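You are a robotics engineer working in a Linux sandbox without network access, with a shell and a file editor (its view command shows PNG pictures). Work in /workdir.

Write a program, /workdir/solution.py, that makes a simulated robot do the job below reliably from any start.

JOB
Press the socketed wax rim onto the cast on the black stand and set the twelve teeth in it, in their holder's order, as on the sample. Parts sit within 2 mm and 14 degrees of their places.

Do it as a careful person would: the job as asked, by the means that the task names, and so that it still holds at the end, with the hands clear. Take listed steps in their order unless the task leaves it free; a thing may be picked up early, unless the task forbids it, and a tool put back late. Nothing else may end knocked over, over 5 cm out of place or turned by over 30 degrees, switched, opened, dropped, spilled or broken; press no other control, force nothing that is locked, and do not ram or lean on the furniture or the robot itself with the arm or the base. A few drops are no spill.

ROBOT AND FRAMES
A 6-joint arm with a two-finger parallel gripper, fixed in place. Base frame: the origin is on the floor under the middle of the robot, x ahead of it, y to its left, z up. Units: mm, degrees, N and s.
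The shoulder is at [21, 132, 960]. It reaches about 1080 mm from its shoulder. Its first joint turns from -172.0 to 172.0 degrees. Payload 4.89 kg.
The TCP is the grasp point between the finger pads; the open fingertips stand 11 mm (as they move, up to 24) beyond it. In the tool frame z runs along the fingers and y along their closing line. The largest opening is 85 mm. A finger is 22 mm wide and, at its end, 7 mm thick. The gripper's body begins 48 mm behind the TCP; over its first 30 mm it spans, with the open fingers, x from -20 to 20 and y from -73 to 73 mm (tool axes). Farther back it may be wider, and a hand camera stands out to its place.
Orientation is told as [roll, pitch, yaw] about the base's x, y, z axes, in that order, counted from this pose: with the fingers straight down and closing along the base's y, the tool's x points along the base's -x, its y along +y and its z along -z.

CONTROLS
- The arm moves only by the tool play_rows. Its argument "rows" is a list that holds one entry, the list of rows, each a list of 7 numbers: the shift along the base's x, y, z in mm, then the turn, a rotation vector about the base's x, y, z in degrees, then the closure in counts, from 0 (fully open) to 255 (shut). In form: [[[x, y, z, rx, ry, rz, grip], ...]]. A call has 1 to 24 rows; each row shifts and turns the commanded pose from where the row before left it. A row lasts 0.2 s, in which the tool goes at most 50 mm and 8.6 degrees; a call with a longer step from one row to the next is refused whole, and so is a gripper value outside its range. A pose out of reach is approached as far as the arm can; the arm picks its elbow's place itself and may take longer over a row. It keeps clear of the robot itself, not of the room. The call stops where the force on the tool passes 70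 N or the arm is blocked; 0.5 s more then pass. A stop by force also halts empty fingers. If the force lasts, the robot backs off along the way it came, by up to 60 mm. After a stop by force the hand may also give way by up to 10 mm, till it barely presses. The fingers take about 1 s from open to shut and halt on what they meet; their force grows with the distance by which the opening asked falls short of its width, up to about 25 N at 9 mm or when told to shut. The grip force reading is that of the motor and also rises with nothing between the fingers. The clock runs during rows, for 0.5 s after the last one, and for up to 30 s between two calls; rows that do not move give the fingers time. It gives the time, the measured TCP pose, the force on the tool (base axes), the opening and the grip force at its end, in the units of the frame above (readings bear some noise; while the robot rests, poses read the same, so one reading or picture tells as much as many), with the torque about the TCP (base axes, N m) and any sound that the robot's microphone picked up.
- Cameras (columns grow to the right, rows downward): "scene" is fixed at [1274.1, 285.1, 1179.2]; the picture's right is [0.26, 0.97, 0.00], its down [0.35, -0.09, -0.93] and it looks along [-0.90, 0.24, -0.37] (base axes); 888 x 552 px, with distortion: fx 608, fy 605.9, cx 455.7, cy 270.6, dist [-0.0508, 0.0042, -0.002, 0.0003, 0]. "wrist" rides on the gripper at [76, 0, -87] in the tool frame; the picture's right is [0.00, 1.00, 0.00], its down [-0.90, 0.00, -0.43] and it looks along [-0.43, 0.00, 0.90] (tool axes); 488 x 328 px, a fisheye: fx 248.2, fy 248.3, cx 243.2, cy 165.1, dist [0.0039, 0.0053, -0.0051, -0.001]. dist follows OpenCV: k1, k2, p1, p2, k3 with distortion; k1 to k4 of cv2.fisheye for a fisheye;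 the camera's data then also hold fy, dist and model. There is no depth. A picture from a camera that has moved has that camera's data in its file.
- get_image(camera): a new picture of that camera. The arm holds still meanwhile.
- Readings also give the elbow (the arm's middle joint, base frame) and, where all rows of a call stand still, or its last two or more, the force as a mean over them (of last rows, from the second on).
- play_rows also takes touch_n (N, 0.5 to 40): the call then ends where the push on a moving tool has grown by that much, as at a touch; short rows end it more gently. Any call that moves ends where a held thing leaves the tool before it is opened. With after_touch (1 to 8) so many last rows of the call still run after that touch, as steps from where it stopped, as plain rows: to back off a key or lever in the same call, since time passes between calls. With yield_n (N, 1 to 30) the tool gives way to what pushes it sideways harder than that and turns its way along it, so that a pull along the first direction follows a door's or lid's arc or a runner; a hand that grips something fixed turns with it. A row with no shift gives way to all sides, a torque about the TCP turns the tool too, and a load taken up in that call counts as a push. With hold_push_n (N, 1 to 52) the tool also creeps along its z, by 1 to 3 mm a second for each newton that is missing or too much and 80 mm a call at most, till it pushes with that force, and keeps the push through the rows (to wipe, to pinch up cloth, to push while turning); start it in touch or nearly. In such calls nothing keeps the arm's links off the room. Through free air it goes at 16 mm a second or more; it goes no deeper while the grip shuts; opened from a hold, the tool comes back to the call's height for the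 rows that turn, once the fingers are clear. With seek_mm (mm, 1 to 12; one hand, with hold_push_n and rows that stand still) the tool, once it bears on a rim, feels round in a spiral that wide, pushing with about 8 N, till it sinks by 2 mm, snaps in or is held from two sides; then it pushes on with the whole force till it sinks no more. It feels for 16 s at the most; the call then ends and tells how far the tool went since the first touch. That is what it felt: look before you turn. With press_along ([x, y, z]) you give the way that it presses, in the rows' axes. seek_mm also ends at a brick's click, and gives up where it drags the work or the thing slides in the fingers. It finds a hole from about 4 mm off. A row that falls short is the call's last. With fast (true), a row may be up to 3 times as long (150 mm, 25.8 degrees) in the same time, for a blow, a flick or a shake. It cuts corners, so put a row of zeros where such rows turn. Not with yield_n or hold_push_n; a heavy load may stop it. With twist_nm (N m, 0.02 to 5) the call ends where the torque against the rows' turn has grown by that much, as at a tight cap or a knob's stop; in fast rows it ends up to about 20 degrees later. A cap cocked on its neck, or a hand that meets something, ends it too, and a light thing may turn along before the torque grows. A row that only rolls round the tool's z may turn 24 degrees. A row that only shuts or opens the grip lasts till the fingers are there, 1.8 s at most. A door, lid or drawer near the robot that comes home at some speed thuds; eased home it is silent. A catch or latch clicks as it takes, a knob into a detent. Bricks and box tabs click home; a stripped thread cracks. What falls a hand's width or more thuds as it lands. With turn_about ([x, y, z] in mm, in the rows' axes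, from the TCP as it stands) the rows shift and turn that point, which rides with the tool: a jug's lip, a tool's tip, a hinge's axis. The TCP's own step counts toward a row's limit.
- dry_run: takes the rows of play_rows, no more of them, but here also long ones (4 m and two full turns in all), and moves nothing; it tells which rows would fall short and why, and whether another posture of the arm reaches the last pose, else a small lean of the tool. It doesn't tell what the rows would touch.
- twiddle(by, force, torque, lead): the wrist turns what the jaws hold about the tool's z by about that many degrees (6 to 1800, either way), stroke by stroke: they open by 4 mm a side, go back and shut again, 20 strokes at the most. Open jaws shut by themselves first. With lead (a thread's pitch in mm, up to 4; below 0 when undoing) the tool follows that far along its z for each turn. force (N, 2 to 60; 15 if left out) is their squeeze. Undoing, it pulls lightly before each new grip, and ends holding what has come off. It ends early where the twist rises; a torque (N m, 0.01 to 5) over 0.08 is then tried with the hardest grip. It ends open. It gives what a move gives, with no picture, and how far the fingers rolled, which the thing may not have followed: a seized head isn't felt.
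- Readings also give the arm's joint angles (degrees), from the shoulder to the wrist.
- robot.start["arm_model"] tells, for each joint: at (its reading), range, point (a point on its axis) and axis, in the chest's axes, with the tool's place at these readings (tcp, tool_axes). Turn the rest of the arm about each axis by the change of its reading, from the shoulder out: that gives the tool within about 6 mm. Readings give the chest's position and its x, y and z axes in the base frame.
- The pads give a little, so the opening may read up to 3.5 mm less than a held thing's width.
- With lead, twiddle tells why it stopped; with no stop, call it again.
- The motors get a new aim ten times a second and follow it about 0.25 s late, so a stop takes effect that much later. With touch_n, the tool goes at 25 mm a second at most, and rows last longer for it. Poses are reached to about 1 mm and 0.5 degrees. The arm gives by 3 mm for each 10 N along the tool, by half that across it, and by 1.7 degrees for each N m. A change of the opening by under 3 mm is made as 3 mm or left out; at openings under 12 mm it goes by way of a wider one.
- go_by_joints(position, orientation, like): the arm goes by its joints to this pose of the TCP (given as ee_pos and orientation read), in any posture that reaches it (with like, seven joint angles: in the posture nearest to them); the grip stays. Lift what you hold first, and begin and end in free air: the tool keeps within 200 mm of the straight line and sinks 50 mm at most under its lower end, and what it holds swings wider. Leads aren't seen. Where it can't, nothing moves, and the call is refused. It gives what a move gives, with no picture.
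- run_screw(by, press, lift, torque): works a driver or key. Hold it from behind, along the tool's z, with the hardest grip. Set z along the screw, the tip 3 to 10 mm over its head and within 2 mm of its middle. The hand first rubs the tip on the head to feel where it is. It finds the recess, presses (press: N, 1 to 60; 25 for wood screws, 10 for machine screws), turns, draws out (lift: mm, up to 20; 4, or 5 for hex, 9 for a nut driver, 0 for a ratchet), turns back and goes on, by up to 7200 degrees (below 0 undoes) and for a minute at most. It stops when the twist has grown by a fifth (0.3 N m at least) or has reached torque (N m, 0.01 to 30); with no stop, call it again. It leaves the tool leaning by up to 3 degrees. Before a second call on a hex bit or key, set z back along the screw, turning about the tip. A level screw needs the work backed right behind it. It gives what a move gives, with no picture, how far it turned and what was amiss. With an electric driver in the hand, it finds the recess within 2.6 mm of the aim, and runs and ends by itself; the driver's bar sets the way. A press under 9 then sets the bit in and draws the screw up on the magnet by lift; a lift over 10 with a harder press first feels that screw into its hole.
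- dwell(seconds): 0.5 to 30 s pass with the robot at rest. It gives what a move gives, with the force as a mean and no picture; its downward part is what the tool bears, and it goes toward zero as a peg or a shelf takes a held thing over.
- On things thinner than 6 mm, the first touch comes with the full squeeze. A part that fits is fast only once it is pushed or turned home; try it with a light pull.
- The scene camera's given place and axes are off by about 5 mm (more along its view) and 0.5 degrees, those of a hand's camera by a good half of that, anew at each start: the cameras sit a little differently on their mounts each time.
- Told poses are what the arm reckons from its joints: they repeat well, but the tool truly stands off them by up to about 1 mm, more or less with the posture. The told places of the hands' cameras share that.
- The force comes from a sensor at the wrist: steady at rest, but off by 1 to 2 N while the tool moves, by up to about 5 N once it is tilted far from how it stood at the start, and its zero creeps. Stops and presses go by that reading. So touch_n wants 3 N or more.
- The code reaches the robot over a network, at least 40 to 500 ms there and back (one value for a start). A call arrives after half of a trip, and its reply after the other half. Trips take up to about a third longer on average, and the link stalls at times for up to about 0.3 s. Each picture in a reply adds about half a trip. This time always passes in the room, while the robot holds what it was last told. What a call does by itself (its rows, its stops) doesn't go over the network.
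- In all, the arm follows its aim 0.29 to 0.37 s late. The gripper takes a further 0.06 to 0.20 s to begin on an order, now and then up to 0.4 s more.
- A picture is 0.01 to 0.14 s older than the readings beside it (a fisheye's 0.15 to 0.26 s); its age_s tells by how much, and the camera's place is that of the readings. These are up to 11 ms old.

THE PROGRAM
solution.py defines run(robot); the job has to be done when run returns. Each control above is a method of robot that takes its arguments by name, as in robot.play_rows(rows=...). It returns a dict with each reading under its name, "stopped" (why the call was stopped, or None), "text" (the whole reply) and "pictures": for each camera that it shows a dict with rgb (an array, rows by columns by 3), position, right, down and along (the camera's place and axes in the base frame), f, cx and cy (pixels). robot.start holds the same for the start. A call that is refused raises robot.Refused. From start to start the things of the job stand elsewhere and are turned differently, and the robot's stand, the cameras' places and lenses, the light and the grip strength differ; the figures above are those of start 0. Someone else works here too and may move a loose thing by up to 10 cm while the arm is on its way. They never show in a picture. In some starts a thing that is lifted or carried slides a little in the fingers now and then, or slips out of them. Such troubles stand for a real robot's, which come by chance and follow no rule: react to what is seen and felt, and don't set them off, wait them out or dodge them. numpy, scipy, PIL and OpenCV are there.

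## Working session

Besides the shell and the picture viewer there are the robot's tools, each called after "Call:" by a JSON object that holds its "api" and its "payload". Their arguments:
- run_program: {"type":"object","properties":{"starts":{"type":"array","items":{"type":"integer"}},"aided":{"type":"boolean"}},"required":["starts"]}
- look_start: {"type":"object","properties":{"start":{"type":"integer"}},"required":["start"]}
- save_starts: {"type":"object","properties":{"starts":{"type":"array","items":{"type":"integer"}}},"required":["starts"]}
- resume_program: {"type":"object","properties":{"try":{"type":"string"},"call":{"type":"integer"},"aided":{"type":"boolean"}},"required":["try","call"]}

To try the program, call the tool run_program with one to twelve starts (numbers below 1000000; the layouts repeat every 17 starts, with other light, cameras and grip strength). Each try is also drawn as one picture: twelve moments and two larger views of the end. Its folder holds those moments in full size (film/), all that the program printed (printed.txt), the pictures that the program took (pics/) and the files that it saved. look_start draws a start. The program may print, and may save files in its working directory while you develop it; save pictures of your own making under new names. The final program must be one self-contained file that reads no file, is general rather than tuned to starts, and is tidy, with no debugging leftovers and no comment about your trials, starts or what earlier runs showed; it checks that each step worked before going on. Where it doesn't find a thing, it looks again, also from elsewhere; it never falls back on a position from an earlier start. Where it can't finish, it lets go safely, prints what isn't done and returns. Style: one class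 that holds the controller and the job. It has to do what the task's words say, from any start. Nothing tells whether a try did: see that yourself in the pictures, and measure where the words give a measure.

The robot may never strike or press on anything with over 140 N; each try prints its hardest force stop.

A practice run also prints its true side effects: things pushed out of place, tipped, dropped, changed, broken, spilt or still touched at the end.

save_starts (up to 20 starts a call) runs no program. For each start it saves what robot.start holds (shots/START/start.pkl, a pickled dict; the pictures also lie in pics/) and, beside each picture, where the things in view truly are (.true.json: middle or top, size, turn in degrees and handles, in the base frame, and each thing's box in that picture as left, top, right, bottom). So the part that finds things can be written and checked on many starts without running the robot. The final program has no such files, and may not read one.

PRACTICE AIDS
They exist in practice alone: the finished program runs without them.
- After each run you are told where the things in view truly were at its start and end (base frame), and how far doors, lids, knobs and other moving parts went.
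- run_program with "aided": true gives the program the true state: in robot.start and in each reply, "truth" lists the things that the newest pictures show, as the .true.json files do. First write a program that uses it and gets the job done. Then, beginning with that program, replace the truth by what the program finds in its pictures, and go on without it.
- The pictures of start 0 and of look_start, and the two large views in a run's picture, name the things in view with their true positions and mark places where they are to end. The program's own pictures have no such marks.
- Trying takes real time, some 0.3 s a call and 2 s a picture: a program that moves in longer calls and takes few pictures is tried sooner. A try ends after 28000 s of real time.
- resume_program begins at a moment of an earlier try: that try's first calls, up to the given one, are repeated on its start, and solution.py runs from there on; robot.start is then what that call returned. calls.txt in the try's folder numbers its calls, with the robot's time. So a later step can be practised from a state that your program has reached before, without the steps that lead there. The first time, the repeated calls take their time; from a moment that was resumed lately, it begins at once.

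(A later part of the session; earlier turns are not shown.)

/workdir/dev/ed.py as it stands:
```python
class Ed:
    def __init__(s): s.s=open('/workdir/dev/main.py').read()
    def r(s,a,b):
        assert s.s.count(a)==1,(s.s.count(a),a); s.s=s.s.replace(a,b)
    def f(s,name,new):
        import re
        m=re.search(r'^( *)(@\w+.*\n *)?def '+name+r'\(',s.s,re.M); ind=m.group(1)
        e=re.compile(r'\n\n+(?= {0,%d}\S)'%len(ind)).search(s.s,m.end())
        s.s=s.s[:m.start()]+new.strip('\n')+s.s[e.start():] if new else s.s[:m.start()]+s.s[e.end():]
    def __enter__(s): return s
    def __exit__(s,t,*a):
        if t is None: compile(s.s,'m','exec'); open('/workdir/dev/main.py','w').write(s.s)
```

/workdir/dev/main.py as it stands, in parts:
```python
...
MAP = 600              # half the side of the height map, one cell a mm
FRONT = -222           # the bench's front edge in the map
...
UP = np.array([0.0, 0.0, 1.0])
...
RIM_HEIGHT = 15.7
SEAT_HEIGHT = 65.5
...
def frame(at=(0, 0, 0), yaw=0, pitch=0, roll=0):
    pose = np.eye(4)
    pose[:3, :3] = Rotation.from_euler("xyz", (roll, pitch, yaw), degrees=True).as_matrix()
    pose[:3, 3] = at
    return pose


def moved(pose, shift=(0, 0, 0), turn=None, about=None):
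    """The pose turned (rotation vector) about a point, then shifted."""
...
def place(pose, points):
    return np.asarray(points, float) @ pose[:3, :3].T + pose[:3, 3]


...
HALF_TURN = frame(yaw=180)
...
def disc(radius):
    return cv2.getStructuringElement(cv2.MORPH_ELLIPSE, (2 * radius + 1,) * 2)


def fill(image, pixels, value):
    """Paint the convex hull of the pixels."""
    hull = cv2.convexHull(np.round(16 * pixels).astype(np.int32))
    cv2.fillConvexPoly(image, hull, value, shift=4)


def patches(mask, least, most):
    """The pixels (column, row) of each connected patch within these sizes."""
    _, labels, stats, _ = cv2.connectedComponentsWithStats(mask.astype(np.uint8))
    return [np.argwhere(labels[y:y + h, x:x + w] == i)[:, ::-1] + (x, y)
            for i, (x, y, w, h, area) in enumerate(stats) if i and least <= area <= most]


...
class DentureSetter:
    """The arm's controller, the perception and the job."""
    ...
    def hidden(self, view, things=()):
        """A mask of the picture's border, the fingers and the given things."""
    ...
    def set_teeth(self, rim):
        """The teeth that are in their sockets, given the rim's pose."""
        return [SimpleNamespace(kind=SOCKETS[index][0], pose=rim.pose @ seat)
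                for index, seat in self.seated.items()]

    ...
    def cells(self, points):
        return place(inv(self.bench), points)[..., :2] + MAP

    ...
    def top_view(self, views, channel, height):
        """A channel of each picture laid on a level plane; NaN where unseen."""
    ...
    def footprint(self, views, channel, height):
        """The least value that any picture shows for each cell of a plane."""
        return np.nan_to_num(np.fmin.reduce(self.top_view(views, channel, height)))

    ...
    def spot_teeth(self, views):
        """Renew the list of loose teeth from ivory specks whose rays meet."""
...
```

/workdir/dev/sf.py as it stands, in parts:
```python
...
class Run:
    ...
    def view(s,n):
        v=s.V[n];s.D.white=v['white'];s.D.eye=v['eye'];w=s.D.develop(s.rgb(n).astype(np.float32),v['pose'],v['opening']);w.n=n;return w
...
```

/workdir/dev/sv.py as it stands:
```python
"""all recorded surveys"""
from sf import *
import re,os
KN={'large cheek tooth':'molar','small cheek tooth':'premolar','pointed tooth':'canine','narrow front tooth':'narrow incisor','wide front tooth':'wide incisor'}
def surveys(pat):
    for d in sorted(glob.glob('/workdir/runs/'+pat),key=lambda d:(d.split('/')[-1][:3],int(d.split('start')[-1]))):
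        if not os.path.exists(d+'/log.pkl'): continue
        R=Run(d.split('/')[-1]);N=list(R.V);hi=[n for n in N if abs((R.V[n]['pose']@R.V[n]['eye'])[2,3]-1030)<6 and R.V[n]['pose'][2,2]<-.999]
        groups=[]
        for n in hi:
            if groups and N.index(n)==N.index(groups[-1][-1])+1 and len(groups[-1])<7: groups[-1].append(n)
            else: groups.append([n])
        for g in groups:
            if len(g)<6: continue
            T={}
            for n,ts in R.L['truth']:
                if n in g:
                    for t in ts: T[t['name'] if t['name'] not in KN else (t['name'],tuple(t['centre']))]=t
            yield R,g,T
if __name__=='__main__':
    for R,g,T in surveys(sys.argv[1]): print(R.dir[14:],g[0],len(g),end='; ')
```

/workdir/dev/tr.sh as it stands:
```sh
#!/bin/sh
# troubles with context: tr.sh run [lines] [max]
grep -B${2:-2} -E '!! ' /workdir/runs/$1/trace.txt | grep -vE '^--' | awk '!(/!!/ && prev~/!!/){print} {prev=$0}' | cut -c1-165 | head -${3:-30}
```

View /workdir/v/a.png

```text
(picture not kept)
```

```bash
cd /workdir/dev; cat > e9.py <<'EOF'
from ed import Ed
with Ed() as e:
    e.r('''        view.teal = (np''','''        view.warm = np.maximum(view.red, view.yellow)
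        view.teal = (np''')
    e.f('find_holder', '''
    def find_holder(self, views):
        """The pose of the holder's red strip, y pointing away from the robot."""
        red = self.footprint(views, "red", 13)
        for level in (0.6, 0.4, 0.25):
            for patch in patches(red > level, 2500, 8000):
                middle, size, angle = cv2.minAreaRect(patch.astype(np.float32))
                if 230 < max(size) < 290 and min(size) < 34:
                    pose = self.bench @ frame((middle[0] - MAP, middle[1] - MAP, 0),
                                              angle + 90 * (size[0] < size[1]))
                    return pose if pose[:2, 1] @ pose[:2, 3] > 0 else pose @ HALF_TURN
        return None
''')
    e.f('map_ground', '''
    def blobs(self, views):
        """The cells under each bulky thing that stands out from the bench."""
        mask = (self.footprint(views, "colour", 1) > 0.12).astype(np.uint8)
        mask[:MAP + FRONT + 6] = 0
        mask = cv2.morphologyEx(mask, cv2.MORPH_CLOSE, disc(2))
        fill(mask, self.cells(place(self.holder, HOLDER[0])), 0)
        outlines = cv2.findContours(mask, cv2.RETR_EXTERNAL, cv2.CHAIN_APPROX_SIMPLE)[0]
        cv2.drawContours(mask, outlines, -1, 1, -1)
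        return [patch for patch in patches(cv2.morphologyEx(mask, cv2.MORPH_OPEN, disc(10)), 400, 15000)
                if (abs(patch.mean(0) - MAP) < (280, 190)).all()]

    def map_ground(self, views):
        """Map the holder, the sample and all that stands behind them."""
        holder = self.find_holder(views)
        if holder is None:
            raise RuntimeError("the tooth holder was not found")
        self.holder = holder
        ground = np.zeros_like(self.ground)
        ground[MAP + 70:, MAP + 25:] = ground[MAP + 70:, :MAP - 210] = ground[MAP + 110:] = 30
        ground[MAP + 240:] = ground[MAP + 60:, :MAP - 370] = 200
        for part in HOLDER:
            fill(ground, self.cells(place(holder, part)), part[:, 2].max())
        known = [self.cells(thing.pose[:3, 3]) for thing in (self.cast, self.rim) if thing]
        for patch in self.blobs(views):
            block = np.zeros_like(ground)
            if len(patch) > 4500 and patch[:, 1].mean() < MAP:
                fill(block, cv2.boxPoints(cv2.minAreaRect(patch.astype(np.float32))), 1)
                block = 3 * block + 33 * cv2.erode(block, disc(5)) + 12 * cv2.erode(block, disc(11))
            elif all(norm(patch.mean(0) - middle) > 40 for middle in known):
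                fill(block, patch, 35)
            ground = np.maximum(ground, block)
        self.ground = ground
''')
    e.r('''# How far a fit may move''','''# Holder: its base and its red strip.
HOLDER = [np.array(list(product(*sizes)), float)
          for sizes in (((-134, 134), (-29, 17), (0, 8)), ((-126, 126), (-9.5, 9.5), (8, 13)))]

# How far a fit may move''')
    e.r("self.cast = self.rim = self.busy = None","self.holder = self.cast = self.rim = self.busy = None")
    e.f('spot_cast', '''
    def lone_spot(self, mask):
        """How well a mask shows a lone thing of the rim's size, and where."""
        mask = mask.astype(np.float32)
        score = cv2.blur(mask, (52, 52)) - 1.5 * cv2.blur(mask, (100, 100))
        score = cv2.GaussianBlur(score, (0, 0), 6)
        score[self.ground > 35] = score[:MAP + FRONT] = score[MAP + 130:] = 0
        _, best, _, (x, y) = cv2.minMaxLoc(score)
        return best, self.bench @ frame((x - MAP, y - MAP, 0))

    def spot_cast(self, views):
        layers = self.top_view(views, "teal", 49)
        score, pose = self.lone_spot(2 * (layers > 0.05).sum(0) > np.isfinite(layers).sum(0))
        if score < 0.2:
            raise RuntimeError("the cast was not found")
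        return SimpleNamespace(kind="cast", pose=pose)

    def spot_rim(self, views):
        """The pictures agree on the rim's place only at its true height."""
        found = [(*self.lone_spot(self.footprint(views, "warm", height - 5) > 0.13), height)
                 for height in np.linspace(RIM_HEIGHT, SEAT_HEIGHT, 4)]
        score, pose, height = max(found, key=lambda spot: spot[0])
        if score < 0.2:
            raise RuntimeError("the wax rim was not found")
        return SimpleNamespace(kind="rim", pose=moved(pose, height * UP))
''')
    import re
    i=e.s.rindex('    def spot_rim');j=e.s.index('    def ivory');e.s=e.s[:i]+e.s[j:]
    e.f('ivory','''
    def ivory(self, view):
        """A mask of the pixels that may show a tooth."""
        relief = cv2.morphologyEx(view.tooth, cv2.MORPH_TOPHAT, np.ones((61, 61), np.uint8))
        gaudy = cv2.dilate(cv2.erode((view.yellow > 0.42).astype(np.uint8), disc(1)), disc(3))
        return (((view.yellow > 0.075) | view.glare) & (view.yellow < 0.38) & (gaudy == 0)
                & (abs(view.red - 0.07) < 0.16) & (relief > 0.45 * view.tooth) & (relief > 50)
                & (self.hidden(view, [self.held, *self.set_teeth(self.rim)]) == 0))
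''')
EOF
python e9.py; cat > t8.py <<'EOF'
from sv import *
import warnings;warnings.simplefilter('ignore')
S=[]
o=DentureSetter.lone_spot
def ls(s,m): r=o(s,m);S.append(round(r[0],2));return r
DentureSetter.lone_spot=ls
for R,g,T in surveys(sys.argv[1]):
    if '016' in R.dir and g[0] not in (4,475,856,1463,704): continue
    D=R.D;V=[R.view(n) for n in g];D.cast=D.rim=None;D.seated={};D.loose=[];S.clear()
    if 'start10' not in R.dir: D.eye=R.L['views'][-1]['eye']
    D.white=np.median([v.white for v in V],axis=0)
    try:
        D.map_ground(V);D.rim=D.spot_rim(V);tr=T['socketed wax rim'];tc=T['cast stand']
        out=f"rim {norm(D.rim.pose[:2,3]-tr['centre'][:2]):.0f} dz {D.rim.pose[2,3]-tr['foot_top_z'][1]:.0f}"
        if tr['centre'][2]<800: D.cast=D.spot_cast(V);out+=f" cast {norm(D.cast.pose[:2,3]-tc['centre'][:2]):.0f}"
        else: D.cast=SimpleNamespace(kind='cast',pose=moved(D.rim.pose,-65.5*UP))
        D.map_ground(V);D.spot_teeth(V)
        teeth=[t for k,t in T.items() if isinstance(k,tuple) and t['centre'][2]<830]
        miss=[t['centre'] for t in teeth if not any(norm(D.middle(x)-t['centre'])<6 for x in D.loose)]
        false=[i for i,x in enumerate(D.loose) if D.middle(x)[2]<830 and not any(norm(D.middle(x)-t['centre'])<6 for t in teeth)]
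        out+=f" sample {(D.ground==48).sum()} n {len(teeth)} miss {miss} false {false}"
    except RuntimeError as e: out=str(e)
    print(R.dir[14:],g[0],out,S,flush=True)
EOF
python t8.py '01[678]_*'
```

```text
016_start0 4 rim 1 dz -0 cast 3 sample 5390 n 12 miss [] false [12, 13, 14, 15, 16, 17] [0.35, 0.33, 0.23, 0.1, 0.33]
016_start0 475 rim 3 dz -0 sample 5477 n 6 miss [] false [6, 7, 8, 9, 10] [0.17, 0.28, 0.29, 0.31]
016_start0 856 rim 259 dz -33 sample 5476 n 2 miss [] false [1, 3, 4, 5, 6, 7, 8, 9, 10, 11] [0.17, 0.28, 0.25, 0.27]
016_start1 4 rim 0 dz -1 cast 2 sample 5234 n 12 miss [] false [12, 13, 14, 15, 16] [0.37, 0.35, 0.22, 0.12, 0.37]
016_start1 1463 rim 2 dz -1 sample 5232 n 4 miss [] false [4, 6, 9, 10] [0.18, 0.26, 0.29, 0.32]
016_start10 4 rim 7 dz 0 cast 5 sample 5008 n 12 miss [[565.0, 374.0, 787.0], [595.0, 566.0, 784.0], [582.0, 601.0, 795.0], [481.0, 597.0, 788.0], [635.0, 513.0, 783.0], [686.0, 490.0, 796.0], [636.0, 441.0, 783.0], [495.0, 514.0, 787.0], [613.0, 537.0, 783.0], [613.0, 644.0, 787.0], [435.0, 611.0, 787.0], [439.0, 515.0, 787.0]] false [0, 1, 2, 3, 4, 5, 6, 7, 8, 9, 10, 11, 12, 13, 14, 15] [0.35, 0.33, 0.25, 0.09, 0.32]
016_start10 704 rim 2 dz 0 sample 5220 n 5 miss [] false [8, 9] [0.17, 0.25, 0.29, 0.29]
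017_start0 4 rim 1 dz -0 cast 3 sample 5419 n 12 miss [] false [12, 13, 14, 15] [0.35, 0.33, 0.23, 0.1, 0.33]
017_start1 4 rim 0 dz -1 cast 2 sample 5258 n 12 miss [] false [12, 13, 14, 15, 16] [0.37, 0.34, 0.23, 0.13, 0.37]
017_start2 4 rim 3 dz -0 cast 4 sample 5380 n 12 miss [] false [11, 12] [0.33, 0.28, 0.19, 0.11, 0.35]
017_start2 161 rim 1 dz 1 sample 5410 n 12 miss [[580.0, 367.0, 783.0]] false [11] [0.17, 0.25, 0.3, 0.34]
017_start2 197 rim 1 dz 1 sample 5405 n 12 miss [] false [11] [0.16, 0.24, 0.31, 0.34]
017_start2 213 rim 1 dz 1 sample 5478 n 12 miss [] false [12, 13] [0.16, 0.22, 0.32, 0.34]
017_start3 4 rim 1 dz -0 cast 1 sample 5381 n 12 miss [] false [12, 13, 14] [0.34, 0.33, 0.22, 0.13, 0.34]
017_start4 4 rim 2 dz -1 cast 2 sample 5392 n 12 miss [] false [11, 13] [0.36, 0.35, 0.22, 0.14, 0.35]
017_start5 4 rim 2 dz -0 cast 3 sample 5419 n 12 miss [] false [10, 11, 13, 14, 15, 16, 17, 18, 20, 21] [0.35, 0.28, 0.23, 0.11, 0.26]
017_start5 20 rim 3 dz -0 cast 3 sample 5360 n 12 miss [] false [10, 12, 13, 14, 15, 17, 18, 19, 20, 21] [0.34, 0.27, 0.23, 0.1, 0.32]
017_start5 36 rim 2 dz -0 cast 2 sample 5431 n 12 miss [] false [11, 12, 13, 14, 15, 17, 18, 19, 20, 21, 22] [0.36, 0.26, 0.26, 0.15, 0.36]
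017_start5 52 rim 2 dz -0 cast 270 sample 5266 n 12 miss [] false [12, 13, 14, 15, 16, 17, 18, 19, 20, 21, 22, 23, 24] [0.35, 0.29, 0.25, 0.15, 0.28]
017_start5 133 rim 3 dz 0 sample 5366 n 12 miss [] false [10, 11, 12, 14, 15, 16, 17, 19, 20, 21, 22, 23, 25] [0.17, 0.27, 0.32, 0.35]
017_start5 230 rim 3 dz -16 sample 5379 n 12 miss [] false [10, 11, 13, 14, 15, 16, 17, 18, 19, 20, 23, 24] [0.17, 0.26, 0.33, 0.31]
017_start5 253 rim 4 dz -16 sample 5375 n 12 miss [] false [9, 12, 13, 14, 15, 16, 17, 18, 19, 20, 21, 22, 24, 25, 26] [0.17, 0.27, 0.31, 0.28]
017_start5 275 rim 3 dz 0 sample 5324 n 12 miss [] false [12, 13, 14, 15, 16, 17, 19, 20, 21, 22, 23, 24] [0.17, 0.26, 0.32, 0.34]
017_start6 4 rim 2 dz -0 cast 235 sample 5210 n 12 miss [] false [12, 13, 14, 15, 16, 17, 18, 19, 20, 21, 22, 23] [0.34, 0.31, 0.19, 0.09, 0.27]
017_start6 20 rim 2 dz -0 cast 9 sample 5223 n 12 miss [[961.0, 359.0, 787.0]] false [7, 11, 13, 14, 15, 16, 17, 18, 19, 20, 21] [0.33, 0.3, 0.18, 0.08, 0.3]
017_start6 36 rim 3 dz -0 cast 7 sample 5364 n 12 miss [] false [11, 13, 14, 15, 16, 17, 18, 19, 20, 21] [0.32, 0.27, 0.23, 0.1, 0.3]
017_start6 52 rim 3 dz -0 cast 5 sample 5062 n 12 miss [] false [12, 13, 14, 15, 16, 17, 18, 19, 20, 21, 22] [0.33, 0.31, 0.2, 0.24, 0.27]
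017_start7 4 rim 4 dz -0 cast 2 sample 5371 n 12 miss [] false [11, 12, 14, 15, 16] [0.34, 0.29, 0.22, 0.08, 0.36]
017_start8 4 rim 3 dz -0 cast 2 sample 5239 n 12 miss [] false [10, 12, 14, 15, 16, 17] [0.34, 0.33, 0.2, 0.16, 0.36]
017_start8 152 rim 1 dz -16 sample 5344 n 12 miss [] false [10, 11, 12, 13, 14, 15, 18, 19, 20] [0.17, 0.23, 0.34, 0.34]
017_start8 168 rim 2 dz -16 sample 5311 n 12 miss [] false [10, 13, 15, 16] [0.17, 0.26, 0.36, 0.34]
017_start8 204 rim 1 dz -16 sample 5326 n 12 miss [] false [10, 13, 14, 15, 16, 17, 18, 19] [0.16, 0.23, 0.34, 0.34]
017_start8 218 rim 2 dz -16 sample 5281 n 12 miss [[674.0, 477.0, 785.0]] false [11, 12] [0.18, 0.27, 0.31, 0.31]
018_start9 4 rim 1 dz -1 cast 1 sample 5338 n 12 miss [] false [12] [0.36, 0.26, 0.21, 0.14, 0.34]
018_start10 4 rim 7 dz -0 cast 5 sample 4955 n 12 miss [[565.0, 374.0, 787.0], [595.0, 566.0, 784.0], [582.0, 601.0, 795.0], [635.0, 513.0, 783.0], [686.0, 490.0, 796.0], [636.0, 441.0, 783.0], [495.0, 514.0, 787.0], [613.0, 537.0, 783.0], [613.0, 644.0, 787.0], [435.0, 611.0, 787.0], [439.0, 515.0, 787.0]] false [0, 1, 2, 3, 4, 5, 7, 8, 9, 10, 11, 12, 13, 14, 15] [0.35, 0.34, 0.25, 0.09, 0.31]
018_start10 32 rim 6 dz -0 cast 5 sample 5317 n 12 miss [[565.0, 374.0, 787.0], [595.0, 566.0, 784.0], [582.0, 601.0, 795.0], [481.0, 597.0, 788.0], [686.0, 490.0, 796.0], [613.0, 644.0, 787.0], [435.0, 611.0, 787.0], [439.0, 515.0, 787.0]] false [0, 2, 4, 6, 7, 8, 9, 10, 11, 12] [0.35, 0.32, 0.23, 0.06, 0.33]
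018_start10 58 rim 9 dz -0 cast 4 sample 5479 n 12 miss [[582.0, 601.0, 795.0], [481.0, 597.0, 788.0], [686.0, 490.0, 796.0], [613.0, 644.0, 787.0], [435.0, 611.0, 787.0], [439.0, 515.0, 787.0]] false [2, 4, 5, 6, 8, 9, 12, 13, 16, 17, 18] [0.36, 0.36, 0.29, 0.15, 0.35]
018_start10 84 rim 13 dz 16 cast 5 sample 5234 n 12 miss [[565.0, 374.0, 787.0], [595.0, 566.0, 784.0], [582.0, 601.0, 795.0], [481.0, 597.0, 788.0], [635.0, 513.0, 783.0], [495.0, 514.0, 787.0], [613.0, 537.0, 783.0], [613.0, 644.0, 787.0], [435.0, 611.0, 787.0]] false [2, 3, 4, 5, 6, 7, 9, 10, 11] [0.35, 0.36, 0.32, 0.18, 0.36]
018_start11 4 rim 2 dz -0 cast 3 sample 5422 n 12 miss [] false [12] [0.34, 0.3, 0.21, 0.16, 0.34]
018_start11 179 rim 1 dz 1 sample 5413 n 12 miss [] false [12] [0.17, 0.23, 0.35, 0.38]
018_start12 4 rim 0 dz -0 cast 1 sample 5350 n 12 miss [] false [11, 12, 13, 14] [0.36, 0.33, 0.21, 0.12, 0.35]
018_start13 4 rim 2 dz -0 cast 2 sample 5180 n 12 miss [] false [11, 12] [0.33, 0.28, 0.21, 0.11, 0.34]
018_start14 4 rim 2 dz -1 cast 0 sample 5291 n 12 miss [] false [12, 13] [0.35, 0.29, 0.21, 0.2, 0.35]
018_start14 37 rim 2 dz -1 cast 0 sample 5311 n 12 miss [] false [12] [0.33, 0.28, 0.21, 0.17, 0.35]
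018_start15 4 rim 2 dz -0 cast 2 sample 5449 n 12 miss [] false [12, 13] [0.36, 0.35, 0.24, 0.1, 0.34]
018_start16 4 rim 2 dz -0 cast 2 sample 5269 n 12 miss [] false [12, 13, 14] [0.34, 0.32, 0.22, 0.14, 0.36]
018_start16 152 rim 1 dz -16 sample 5303 n 12 miss [] false [12, 13, 14] [0.17, 0.21, 0.36, 0.34]
```

```bash
cd /workdir/dev; cat > e9.py <<'EOF'
from ed import Ed
with Ed() as e:
    e.r('''        view.teal = (np.minimum(g, b) - r) / view.light
        view.colour = np.maximum(np.ptp([r, g, b], axis=0) / view.light,
                                 0.07 * view.light / float(np.median(light) + 10))
''','''        bright = view.light > 1.7 * (np.median(light) + 10)
        view.teal = bright * (np.minimum(g, b) - r - 0.5 * abs(g - b)) / view.light
        view.colour = np.maximum(np.ptp([r, g, b], axis=0) / view.light, bright)
''')
    e.f('spot_cast', '''
    def spot_cast(self, views):
        layers = self.top_view(views, "teal", 49)
        votes = (layers > 0.025).sum(0)
        score, pose = self.lone_spot((votes > 1) & (2 * votes >= np.isfinite(layers).sum(0)))
        if score < 0.15:
            raise RuntimeError("the cast was not found")
        return SimpleNamespace(kind="cast", pose=pose)
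''')
    e.f('spot_rim', '''
    def spot_rim(self, views):
        """The pictures agree on the rim's place only at its true height."""
        found = []
        for height in (RIM_HEIGHT, SEAT_HEIGHT):
            pink = (self.top_view(views, "red", height - 5) > 0.25).sum(0) > 1
            pink = cv2.dilate(pink.astype(np.uint8), disc(4))
            score, pose = self.lone_spot(pink * (self.footprint(views, "warm", height - 5) > 0.12))
            found.append((score, moved(pose, height * UP)))
        score, pose = max(found, key=lambda spot: spot[0])
        if score < 0.15:
            raise RuntimeError("the wax rim was not found")
        return SimpleNamespace(kind="rim", pose=pose)
''')
EOF
python e9.py; sed -i 's/D.map_ground(V);D.spot_teeth(V)/D.map_ground(V)/; s/ n {len(teeth)} miss {miss} false {false}//' t8.py; python t8.py '01[678]_*' | cut -c1-80 | paste - - 
```

```text
016_start0 4 rim 1 dz -0 cast 3 sample 5390 [0.35, 0.14, 0.36]	016_start0 475 rim 2 dz -0 sample 5477 [0.17, 0.32]
016_start0 856 rim 3 dz -0 sample 5472 [0.17, 0.28]	016_start1 4 rim 0 dz -1 cast 3 sample 5213 [0.37, 0.09, 0.39]
016_start1 1463 rim 2 dz -1 sample 5223 [0.18, 0.33]	016_start10 4 rim 7 dz 0 cast 5 sample 5008 [0.35, 0.08, 0.38]
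016_start10 704 rim 2 dz 0 sample 5220 [0.17, 0.3]	017_start0 4 rim 1 dz -0 cast 3 sample 5419 [0.35, 0.13, 0.36]
017_start1 4 rim 0 dz -1 cast 3 sample 5254 [0.37, 0.11, 0.39]	017_start2 4 rim 3 dz -0 cast 8 sample 5377 [0.33, 0.09, 0.34]
017_start2 161 rim 1 dz 1 sample 5401 [0.17, 0.34]	017_start2 197 rim 1 dz 1 sample 5405 [0.16, 0.34]
017_start2 213 rim 1 dz 1 sample 5472 [0.17, 0.34]	017_start3 4 rim 1 dz -0 cast 3 sample 5375 [0.33, 0.1, 0.38]
017_start4 4 rim 1 dz -1 cast 2 sample 5388 [0.36, 0.12, 0.38]	017_start5 4 rim 2 dz -0 cast 6 sample 5419 [0.35, 0.29, 0.25]
017_start5 20 rim 2 dz -0 cast 5 sample 5355 [0.35, 0.3, 0.33]	017_start5 36 rim 2 dz -0 cast 2 sample 5425 [0.36, 0.14, 0.38]
017_start5 52 rim 2 dz -0 cast 14 sample 5266 [0.35, 0.09, 0.25]	017_start5 133 rim 3 dz 0 sample 5366 [0.17, 0.36]
017_start5 230 rim 4 dz 0 sample 5379 [0.17, 0.34]	017_start5 253 rim 5 dz 0 sample 5371 [0.17, 0.33]
017_start5 275 rim 2 dz 0 sample 5324 [0.17, 0.35]	017_start6 4 rim 2 dz -0 cast 5 sample 5210 [0.38, 0.09, 0.29]
017_start6 20 rim 2 dz -0 cast 6 sample 5223 [0.37, 0.08, 0.34]	017_start6 36 rim 2 dz -0 cast 12 sample 5364 [0.37, 0.08, 0.24]
017_start6 52 the cast was not found [0.33, 0.11, 0.13]	017_start7 4 rim 4 dz -0 cast 3 sample 5370 [0.34, 0.19, 0.39]
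017_start8 4 rim 3 dz -0 cast 3 sample 5235 [0.34, 0.1, 0.39]	017_start8 152 rim 1 dz 1 sample 5351 [0.17, 0.34]
017_start8 168 rim 1 dz 1 sample 5307 [0.17, 0.35]	017_start8 204 rim 1 dz 1 sample 5329 [0.16, 0.34]
017_start8 218 rim 1 dz 1 sample 5281 [0.18, 0.31]	018_start9 4 rim 1 dz -1 cast 1 sample 5334 [0.36, 0.16, 0.38]
018_start10 4 rim 7 dz -0 cast 5 sample 4951 [0.35, 0.09, 0.38]	018_start10 32 rim 6 dz -0 cast 3 sample 5317 [0.35, 0.07, 0.39]
018_start10 58 rim 9 dz -0 cast 4 sample 5479 [0.36, 0.15, 0.38]	018_start10 84 rim 6 dz -0 cast 3 sample 5232 [0.35, 0.18, 0.39]
018_start11 4 rim 2 dz -0 cast 2 sample 5422 [0.34, 0.11, 0.38]	018_start11 179 rim 1 dz 1 sample 5413 [0.17, 0.38]
018_start12 4 rim 0 dz -0 cast 3 sample 5350 [0.36, 0.1, 0.38]	018_start13 4 rim 2 dz -0 cast 3 sample 5180 [0.33, 0.16, 0.37]
018_start14 4 rim 2 dz -1 cast 1 sample 5276 [0.35, 0.07, 0.38]	018_start14 37 rim 2 dz -1 cast 1 sample 5302 [0.33, 0.08, 0.38]
018_start15 4 rim 2 dz -0 cast 1 sample 5441 [0.35, 0.16, 0.37]	018_start16 4 rim 2 dz -0 cast 3 sample 5267 [0.34, 0.14, 0.39]
018_start16 152 rim 1 dz 1 sample 5303 [0.17, 0.34]	
```

```bash
cd /workdir/dev; cat > e9.py <<'EOF'
from ed import Ed
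with Ed() as e:
    e.r('''        view.warm = np.maximum(view.red, view.yellow)
''','')
    e.f('lone_spot', '''
    def spot(self, views, tint, level, height):
        """How plainly a lone tinted thing of the rim's size is seen, and where."""
        tinted = ((self.top_view(views, tint, height) > level).sum(0) > 1).astype(np.float32)
        mask = cv2.morphologyEx(tinted, cv2.MORPH_CLOSE, disc(9))
        mask *= self.footprint(views, "colour", height) > 0.08
        score = cv2.blur(mask, (52, 52)) - 1.5 * cv2.blur(mask, (100, 100))
        score = cv2.GaussianBlur(score, (0, 0), 6)
        score[self.ground > 7] = score[:MAP + FRONT] = 0
        _, best, _, (x, y) = cv2.minMaxLoc(score)
        return best, self.bench @ frame((x - MAP, y - MAP, 0))
''')
    e.f('spot_cast', '''
    def spot_cast(self, views):
        score, pose = self.spot(views, "teal", 0.025, 49)
        if score < 0.12:
            raise RuntimeError("the cast was not found")
        return SimpleNamespace(kind="cast", pose=pose)
''')
    e.f('spot_rim', '''
    def spot_rim(self, views):
        """Look for the rim on the bench and on the stand, the likelier first."""
        for height in sorted((RIM_HEIGHT, SEAT_HEIGHT), reverse=self.rim_laid):
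            score, pose = self.spot(views, "red", 0.25, height - 5)
            if score > 0.22:
                return SimpleNamespace(kind="rim", pose=moved(pose, height * UP))
        raise RuntimeError("the wax rim was not found")
''')
    e.r("self.rim_fast = False\n","self.calibrated = self.rim_laid = self.rim_fast = False\n")
EOF
python e9.py; sed -i 's/lone_spot/spot/g; s/def ls(s,m): r=o(s,m)/def ls(s,*m): r=o(s,*m)/' t8.py; python t8.py '01[678]_*' | cut -c5-80 | sed 's/sample [0-9]*//; s/start//' | paste - - - 
```

```text
0 4 the wax rim was not found [0.12, 0.08]	0 475 rim 10 dz -50  [0.26]	0 856 rim 10 dz -50  [0.26]
1 4 the wax rim was not found [0.12, 0.08]	1 1463 rim 2 dz -1  [0.17, 0.38]	10 4 rim 7 dz 0 cast 12  [0.35, 0.33]
10 704 rim 9 dz -50  [0.28]	0 4 the wax rim was not found [0.11, 0.08]	1 4 the wax rim was not found [0.12, 0.08]
2 4 the wax rim was not found [0.12, 0.09]	2 161 rim 15 dz -49  [0.26]	2 197 rim 2 dz 1  [0.17, 0.37]
2 213 rim 10 dz 1  [0.15, 0.32]	3 4 the wax rim was not found [0.13, 0.08]	4 4 the wax rim was not found [0.14, 0.1]
5 4 the wax rim was not found [0.13, 0.17]	5 20 the wax rim was not found [0.12, 0.15]	5 36 the wax rim was not found [0.13, 0.13]
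5 52 the wax rim was not found [0.13, 0.08]	5 133 rim 9 dz -49  [0.27]	5 230 rim 4 dz -49  [0.3]
5 253 rim 1 dz -49  [0.31]	5 275 rim 18 dz -49  [0.25]	6 4 the wax rim was not found [0.14, 0.08]
6 20 the wax rim was not found [0.11, 0.07]	6 36 the wax rim was not found [0.1, 0.11]	6 52 the wax rim was not found [0.13, 0.09]
7 4 the wax rim was not found [0.11, 0.1]	8 4 the wax rim was not found [0.1, 0.09]	8 152 rim 20 dz -49  [0.23]
8 168 rim 13 dz -49  [0.29]	8 204 rim 18 dz -49  [0.25]	8 218 rim 12 dz -49  [0.28]
9 4 the wax rim was not found [0.11, 0.08]	10 4 rim 7 dz -0 cast 5  [0.35, 0.37]	10 32 rim 6 dz -0 cast 14  [0.35, 0.26]
10 58 rim 8 dz -0 cast 16  [0.36, 0.29]	10 84 rim 6 dz -0 cast 8  [0.34, 0.38]	11 4 the wax rim was not found [0.12, 0.08]
11 179 rim 3 dz 1  [0.21, 0.36]	12 4 the wax rim was not found [0.12, 0.07]	13 4 the wax rim was not found [0.11, 0.08]
14 4 the wax rim was not found [0.14, 0.06]	14 37 the wax rim was not found [0.13, 0.06]	15 4 the wax rim was not found [0.13, 0.08]
16 4 the wax rim was not found [0.14, 0.09]	16 152 rim 29 dz -49  [0.23]	
```

```bash
cd /workdir/dev; cat > e9.py <<'EOF'
from ed import Ed
with Ed() as e:
    e.r('''        bright = view.light''','''        view.warm = np.maximum(view.red, view.yellow)
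        bright = view.light''')
    e.f('spot', '''
    def lone_spot(self, mask):
        """How well a mask shows a lone thing of the rim's size, and where."""
        mask = mask.astype(np.float32)
        score = cv2.blur(mask, (52, 52)) - 1.5 * cv2.blur(mask, (100, 100))
        score = cv2.GaussianBlur(score, (0, 0), 6)
        score[self.ground > 35] = score[:MAP + FRONT] = score[MAP + 130:] = 0
        _, best, _, (x, y) = cv2.minMaxLoc(score)
        return best, self.bench @ frame((x - MAP, y - MAP, 0))
''')
    e.f('spot_cast', '''
    def spot_cast(self, views):
        """The cast is teal, though glare may whiten most of it."""
        layers = self.top_view(views, "teal", 49)
        votes = (layers > 0.025).sum(0)
        teal = ((votes > 1) & (2 * votes >= np.isfinite(layers).sum(0))).astype(np.uint8)
        score, pose = self.lone_spot(cv2.morphologyEx(teal, cv2.MORPH_CLOSE, disc(14))
                                     * (self.footprint(views, "colour", 49) > 0.08))
        if score < 0.12:
            raise RuntimeError("the cast was not found")
        return SimpleNamespace(kind="cast", pose=pose)
''')
    e.f('spot_rim', '''
    def spot_rim(self, views):
        """Look for the rim on the bench and on the stand, the likelier first."""
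        for height in sorted((RIM_HEIGHT, SEAT_HEIGHT), reverse=self.rim_laid):
            pink = (self.top_view(views, "red", height - 5) > 0.25).sum(0) > 1
            pink = cv2.dilate(pink.astype(np.uint8), disc(4))
            score, pose = self.lone_spot(pink * (self.footprint(views, "warm", height - 5) > 0.12))
            if score > 0.22:
                return SimpleNamespace(kind="rim", pose=moved(pose, height * UP))
        raise RuntimeError("the wax rim was not found")
''')
EOF
python e9.py; sed -i 's/Setter.spot/Setter.lone_spot/g' t8.py; python t8.py '01[678]_*' | cut -c5-80 | sed 's/sample [0-9]*//; s/start//' | paste - - - 
```

```text
0 4 rim 1 dz -0 cast 3  [0.35, 0.36]	0 475 rim 2 dz -0  [0.17, 0.32]	0 856 rim 3 dz -0  [0.17, 0.28]
1 4 rim 0 dz -1 cast 3  [0.37, 0.4]	1 1463 rim 2 dz -1  [0.18, 0.33]	10 4 rim 7 dz 0 cast 5  [0.35, 0.38]
10 704 rim 2 dz 0  [0.17, 0.3]	0 4 rim 1 dz -0 cast 2  [0.35, 0.36]	1 4 rim 0 dz -1 cast 2  [0.37, 0.4]
2 4 rim 3 dz -0 cast 8  [0.33, 0.34]	2 161 rim 1 dz 1  [0.17, 0.34]	2 197 rim 1 dz 1  [0.16, 0.34]
2 213 rim 1 dz 1  [0.17, 0.34]	3 4 rim 1 dz -0 cast 2  [0.33, 0.37]	4 4 rim 1 dz -1 cast 2  [0.36, 0.38]
5 4 rim 2 dz -0 cast 3  [0.35, 0.39]	5 20 rim 2 dz -0 cast 3  [0.35, 0.39]	5 36 rim 2 dz -0 cast 2  [0.36, 0.38]
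5 52 rim 2 dz -0 cast 12  [0.35, 0.35]	5 133 rim 3 dz 0  [0.17, 0.36]	5 230 rim 4 dz 0  [0.17, 0.34]
5 253 rim 5 dz 0  [0.17, 0.33]	5 275 rim 2 dz 0  [0.17, 0.35]	6 4 rim 2 dz -0 cast 5  [0.38, 0.39]
6 20 rim 2 dz -0 cast 5  [0.37, 0.39]	6 36 rim 2 dz -0 cast 8  [0.37, 0.34]	6 52 rim 3 dz -0 cast 7  [0.33, 0.37]
7 4 rim 4 dz -0 cast 2  [0.34, 0.39]	8 4 rim 3 dz -0 cast 3  [0.34, 0.39]	8 152 rim 1 dz 1  [0.17, 0.34]
8 168 rim 1 dz 1  [0.17, 0.35]	8 204 rim 1 dz 1  [0.16, 0.34]	8 218 rim 1 dz 1  [0.18, 0.31]
9 4 rim 1 dz -1 cast 1  [0.36, 0.38]	10 4 rim 7 dz -0 cast 5  [0.35, 0.38]	10 32 rim 6 dz -0 cast 4  [0.35, 0.4]
10 58 rim 9 dz -0 cast 5  [0.36, 0.4]	10 84 rim 6 dz -0 cast 4  [0.35, 0.39]	11 4 rim 2 dz -0 cast 2  [0.34, 0.38]
11 179 rim 1 dz 1  [0.17, 0.38]	12 4 rim 0 dz -0 cast 3  [0.36, 0.38]	13 4 rim 2 dz -0 cast 3  [0.33, 0.38]
14 4 rim 2 dz -1 cast 1  [0.35, 0.38]	14 37 rim 2 dz -1 cast 1  [0.33, 0.38]	15 4 rim 2 dz -0 cast 0  [0.35, 0.38]
16 4 rim 2 dz -0 cast 2  [0.34, 0.39]	16 152 rim 1 dz 1  [0.17, 0.34]	
```

```bash
cd /workdir/dev; for d in ../runs/01[78]_*; do echo -n "${d##*start}: "; grep -A1 -E "confirm <cast" $d/trace.txt | grep -oE "misfit [0-9.]+" | tr '\n' ' '; echo -n ' | '; grep -E "fit#.*<cast.*v.*,v.*,v" $d/trace.txt | grep -oE "misfit [0-9.]+" | tr '\n' ' '; echo; done; ./tr.sh 018_start14 3 8
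```

```text
0: misfit 0.13  | misfit 0.30 
1: misfit 0.24  | misfit 0.31 
2: misfit 0.19  | misfit 0.26 
3: misfit 0.11  | misfit 0.29 
4: misfit 0.11  | misfit 0.29 
5: misfit 0.21  | misfit 0.32 
6:  | 
7: misfit 0.23  | misfit 0.37 
8: misfit 0.19  | misfit 0.39 
10:  | misfit 0.94 misfit 0.64 misfit 0.68 misfit 0.64 
11: misfit 0.19  | misfit 0.29 
12: misfit 0.20  | misfit 0.35 
13: misfit 0.14  | misfit 0.30 
14: misfit 0.18  | misfit 0.31 misfit 0.41 
15: misfit 0.21  | misfit 0.34 
16: misfit 0.20  | misfit 0.38 
9: misfit 0.11  | misfit 0.24 
  27 seat_rim
  27  measure <rim [444.33 495.17 795.11] yaw -45.1 tilt 0.0> 3
  33   fit#1 <rim [453.73 506.81 795.1 ] yaw 159.6 tilt 0.0> (v29,v31,v33) misfit 0.87 d [1.16 5.47 2.28] [0.  0.  0.6] 
  33   !! the rim could not be measured
```

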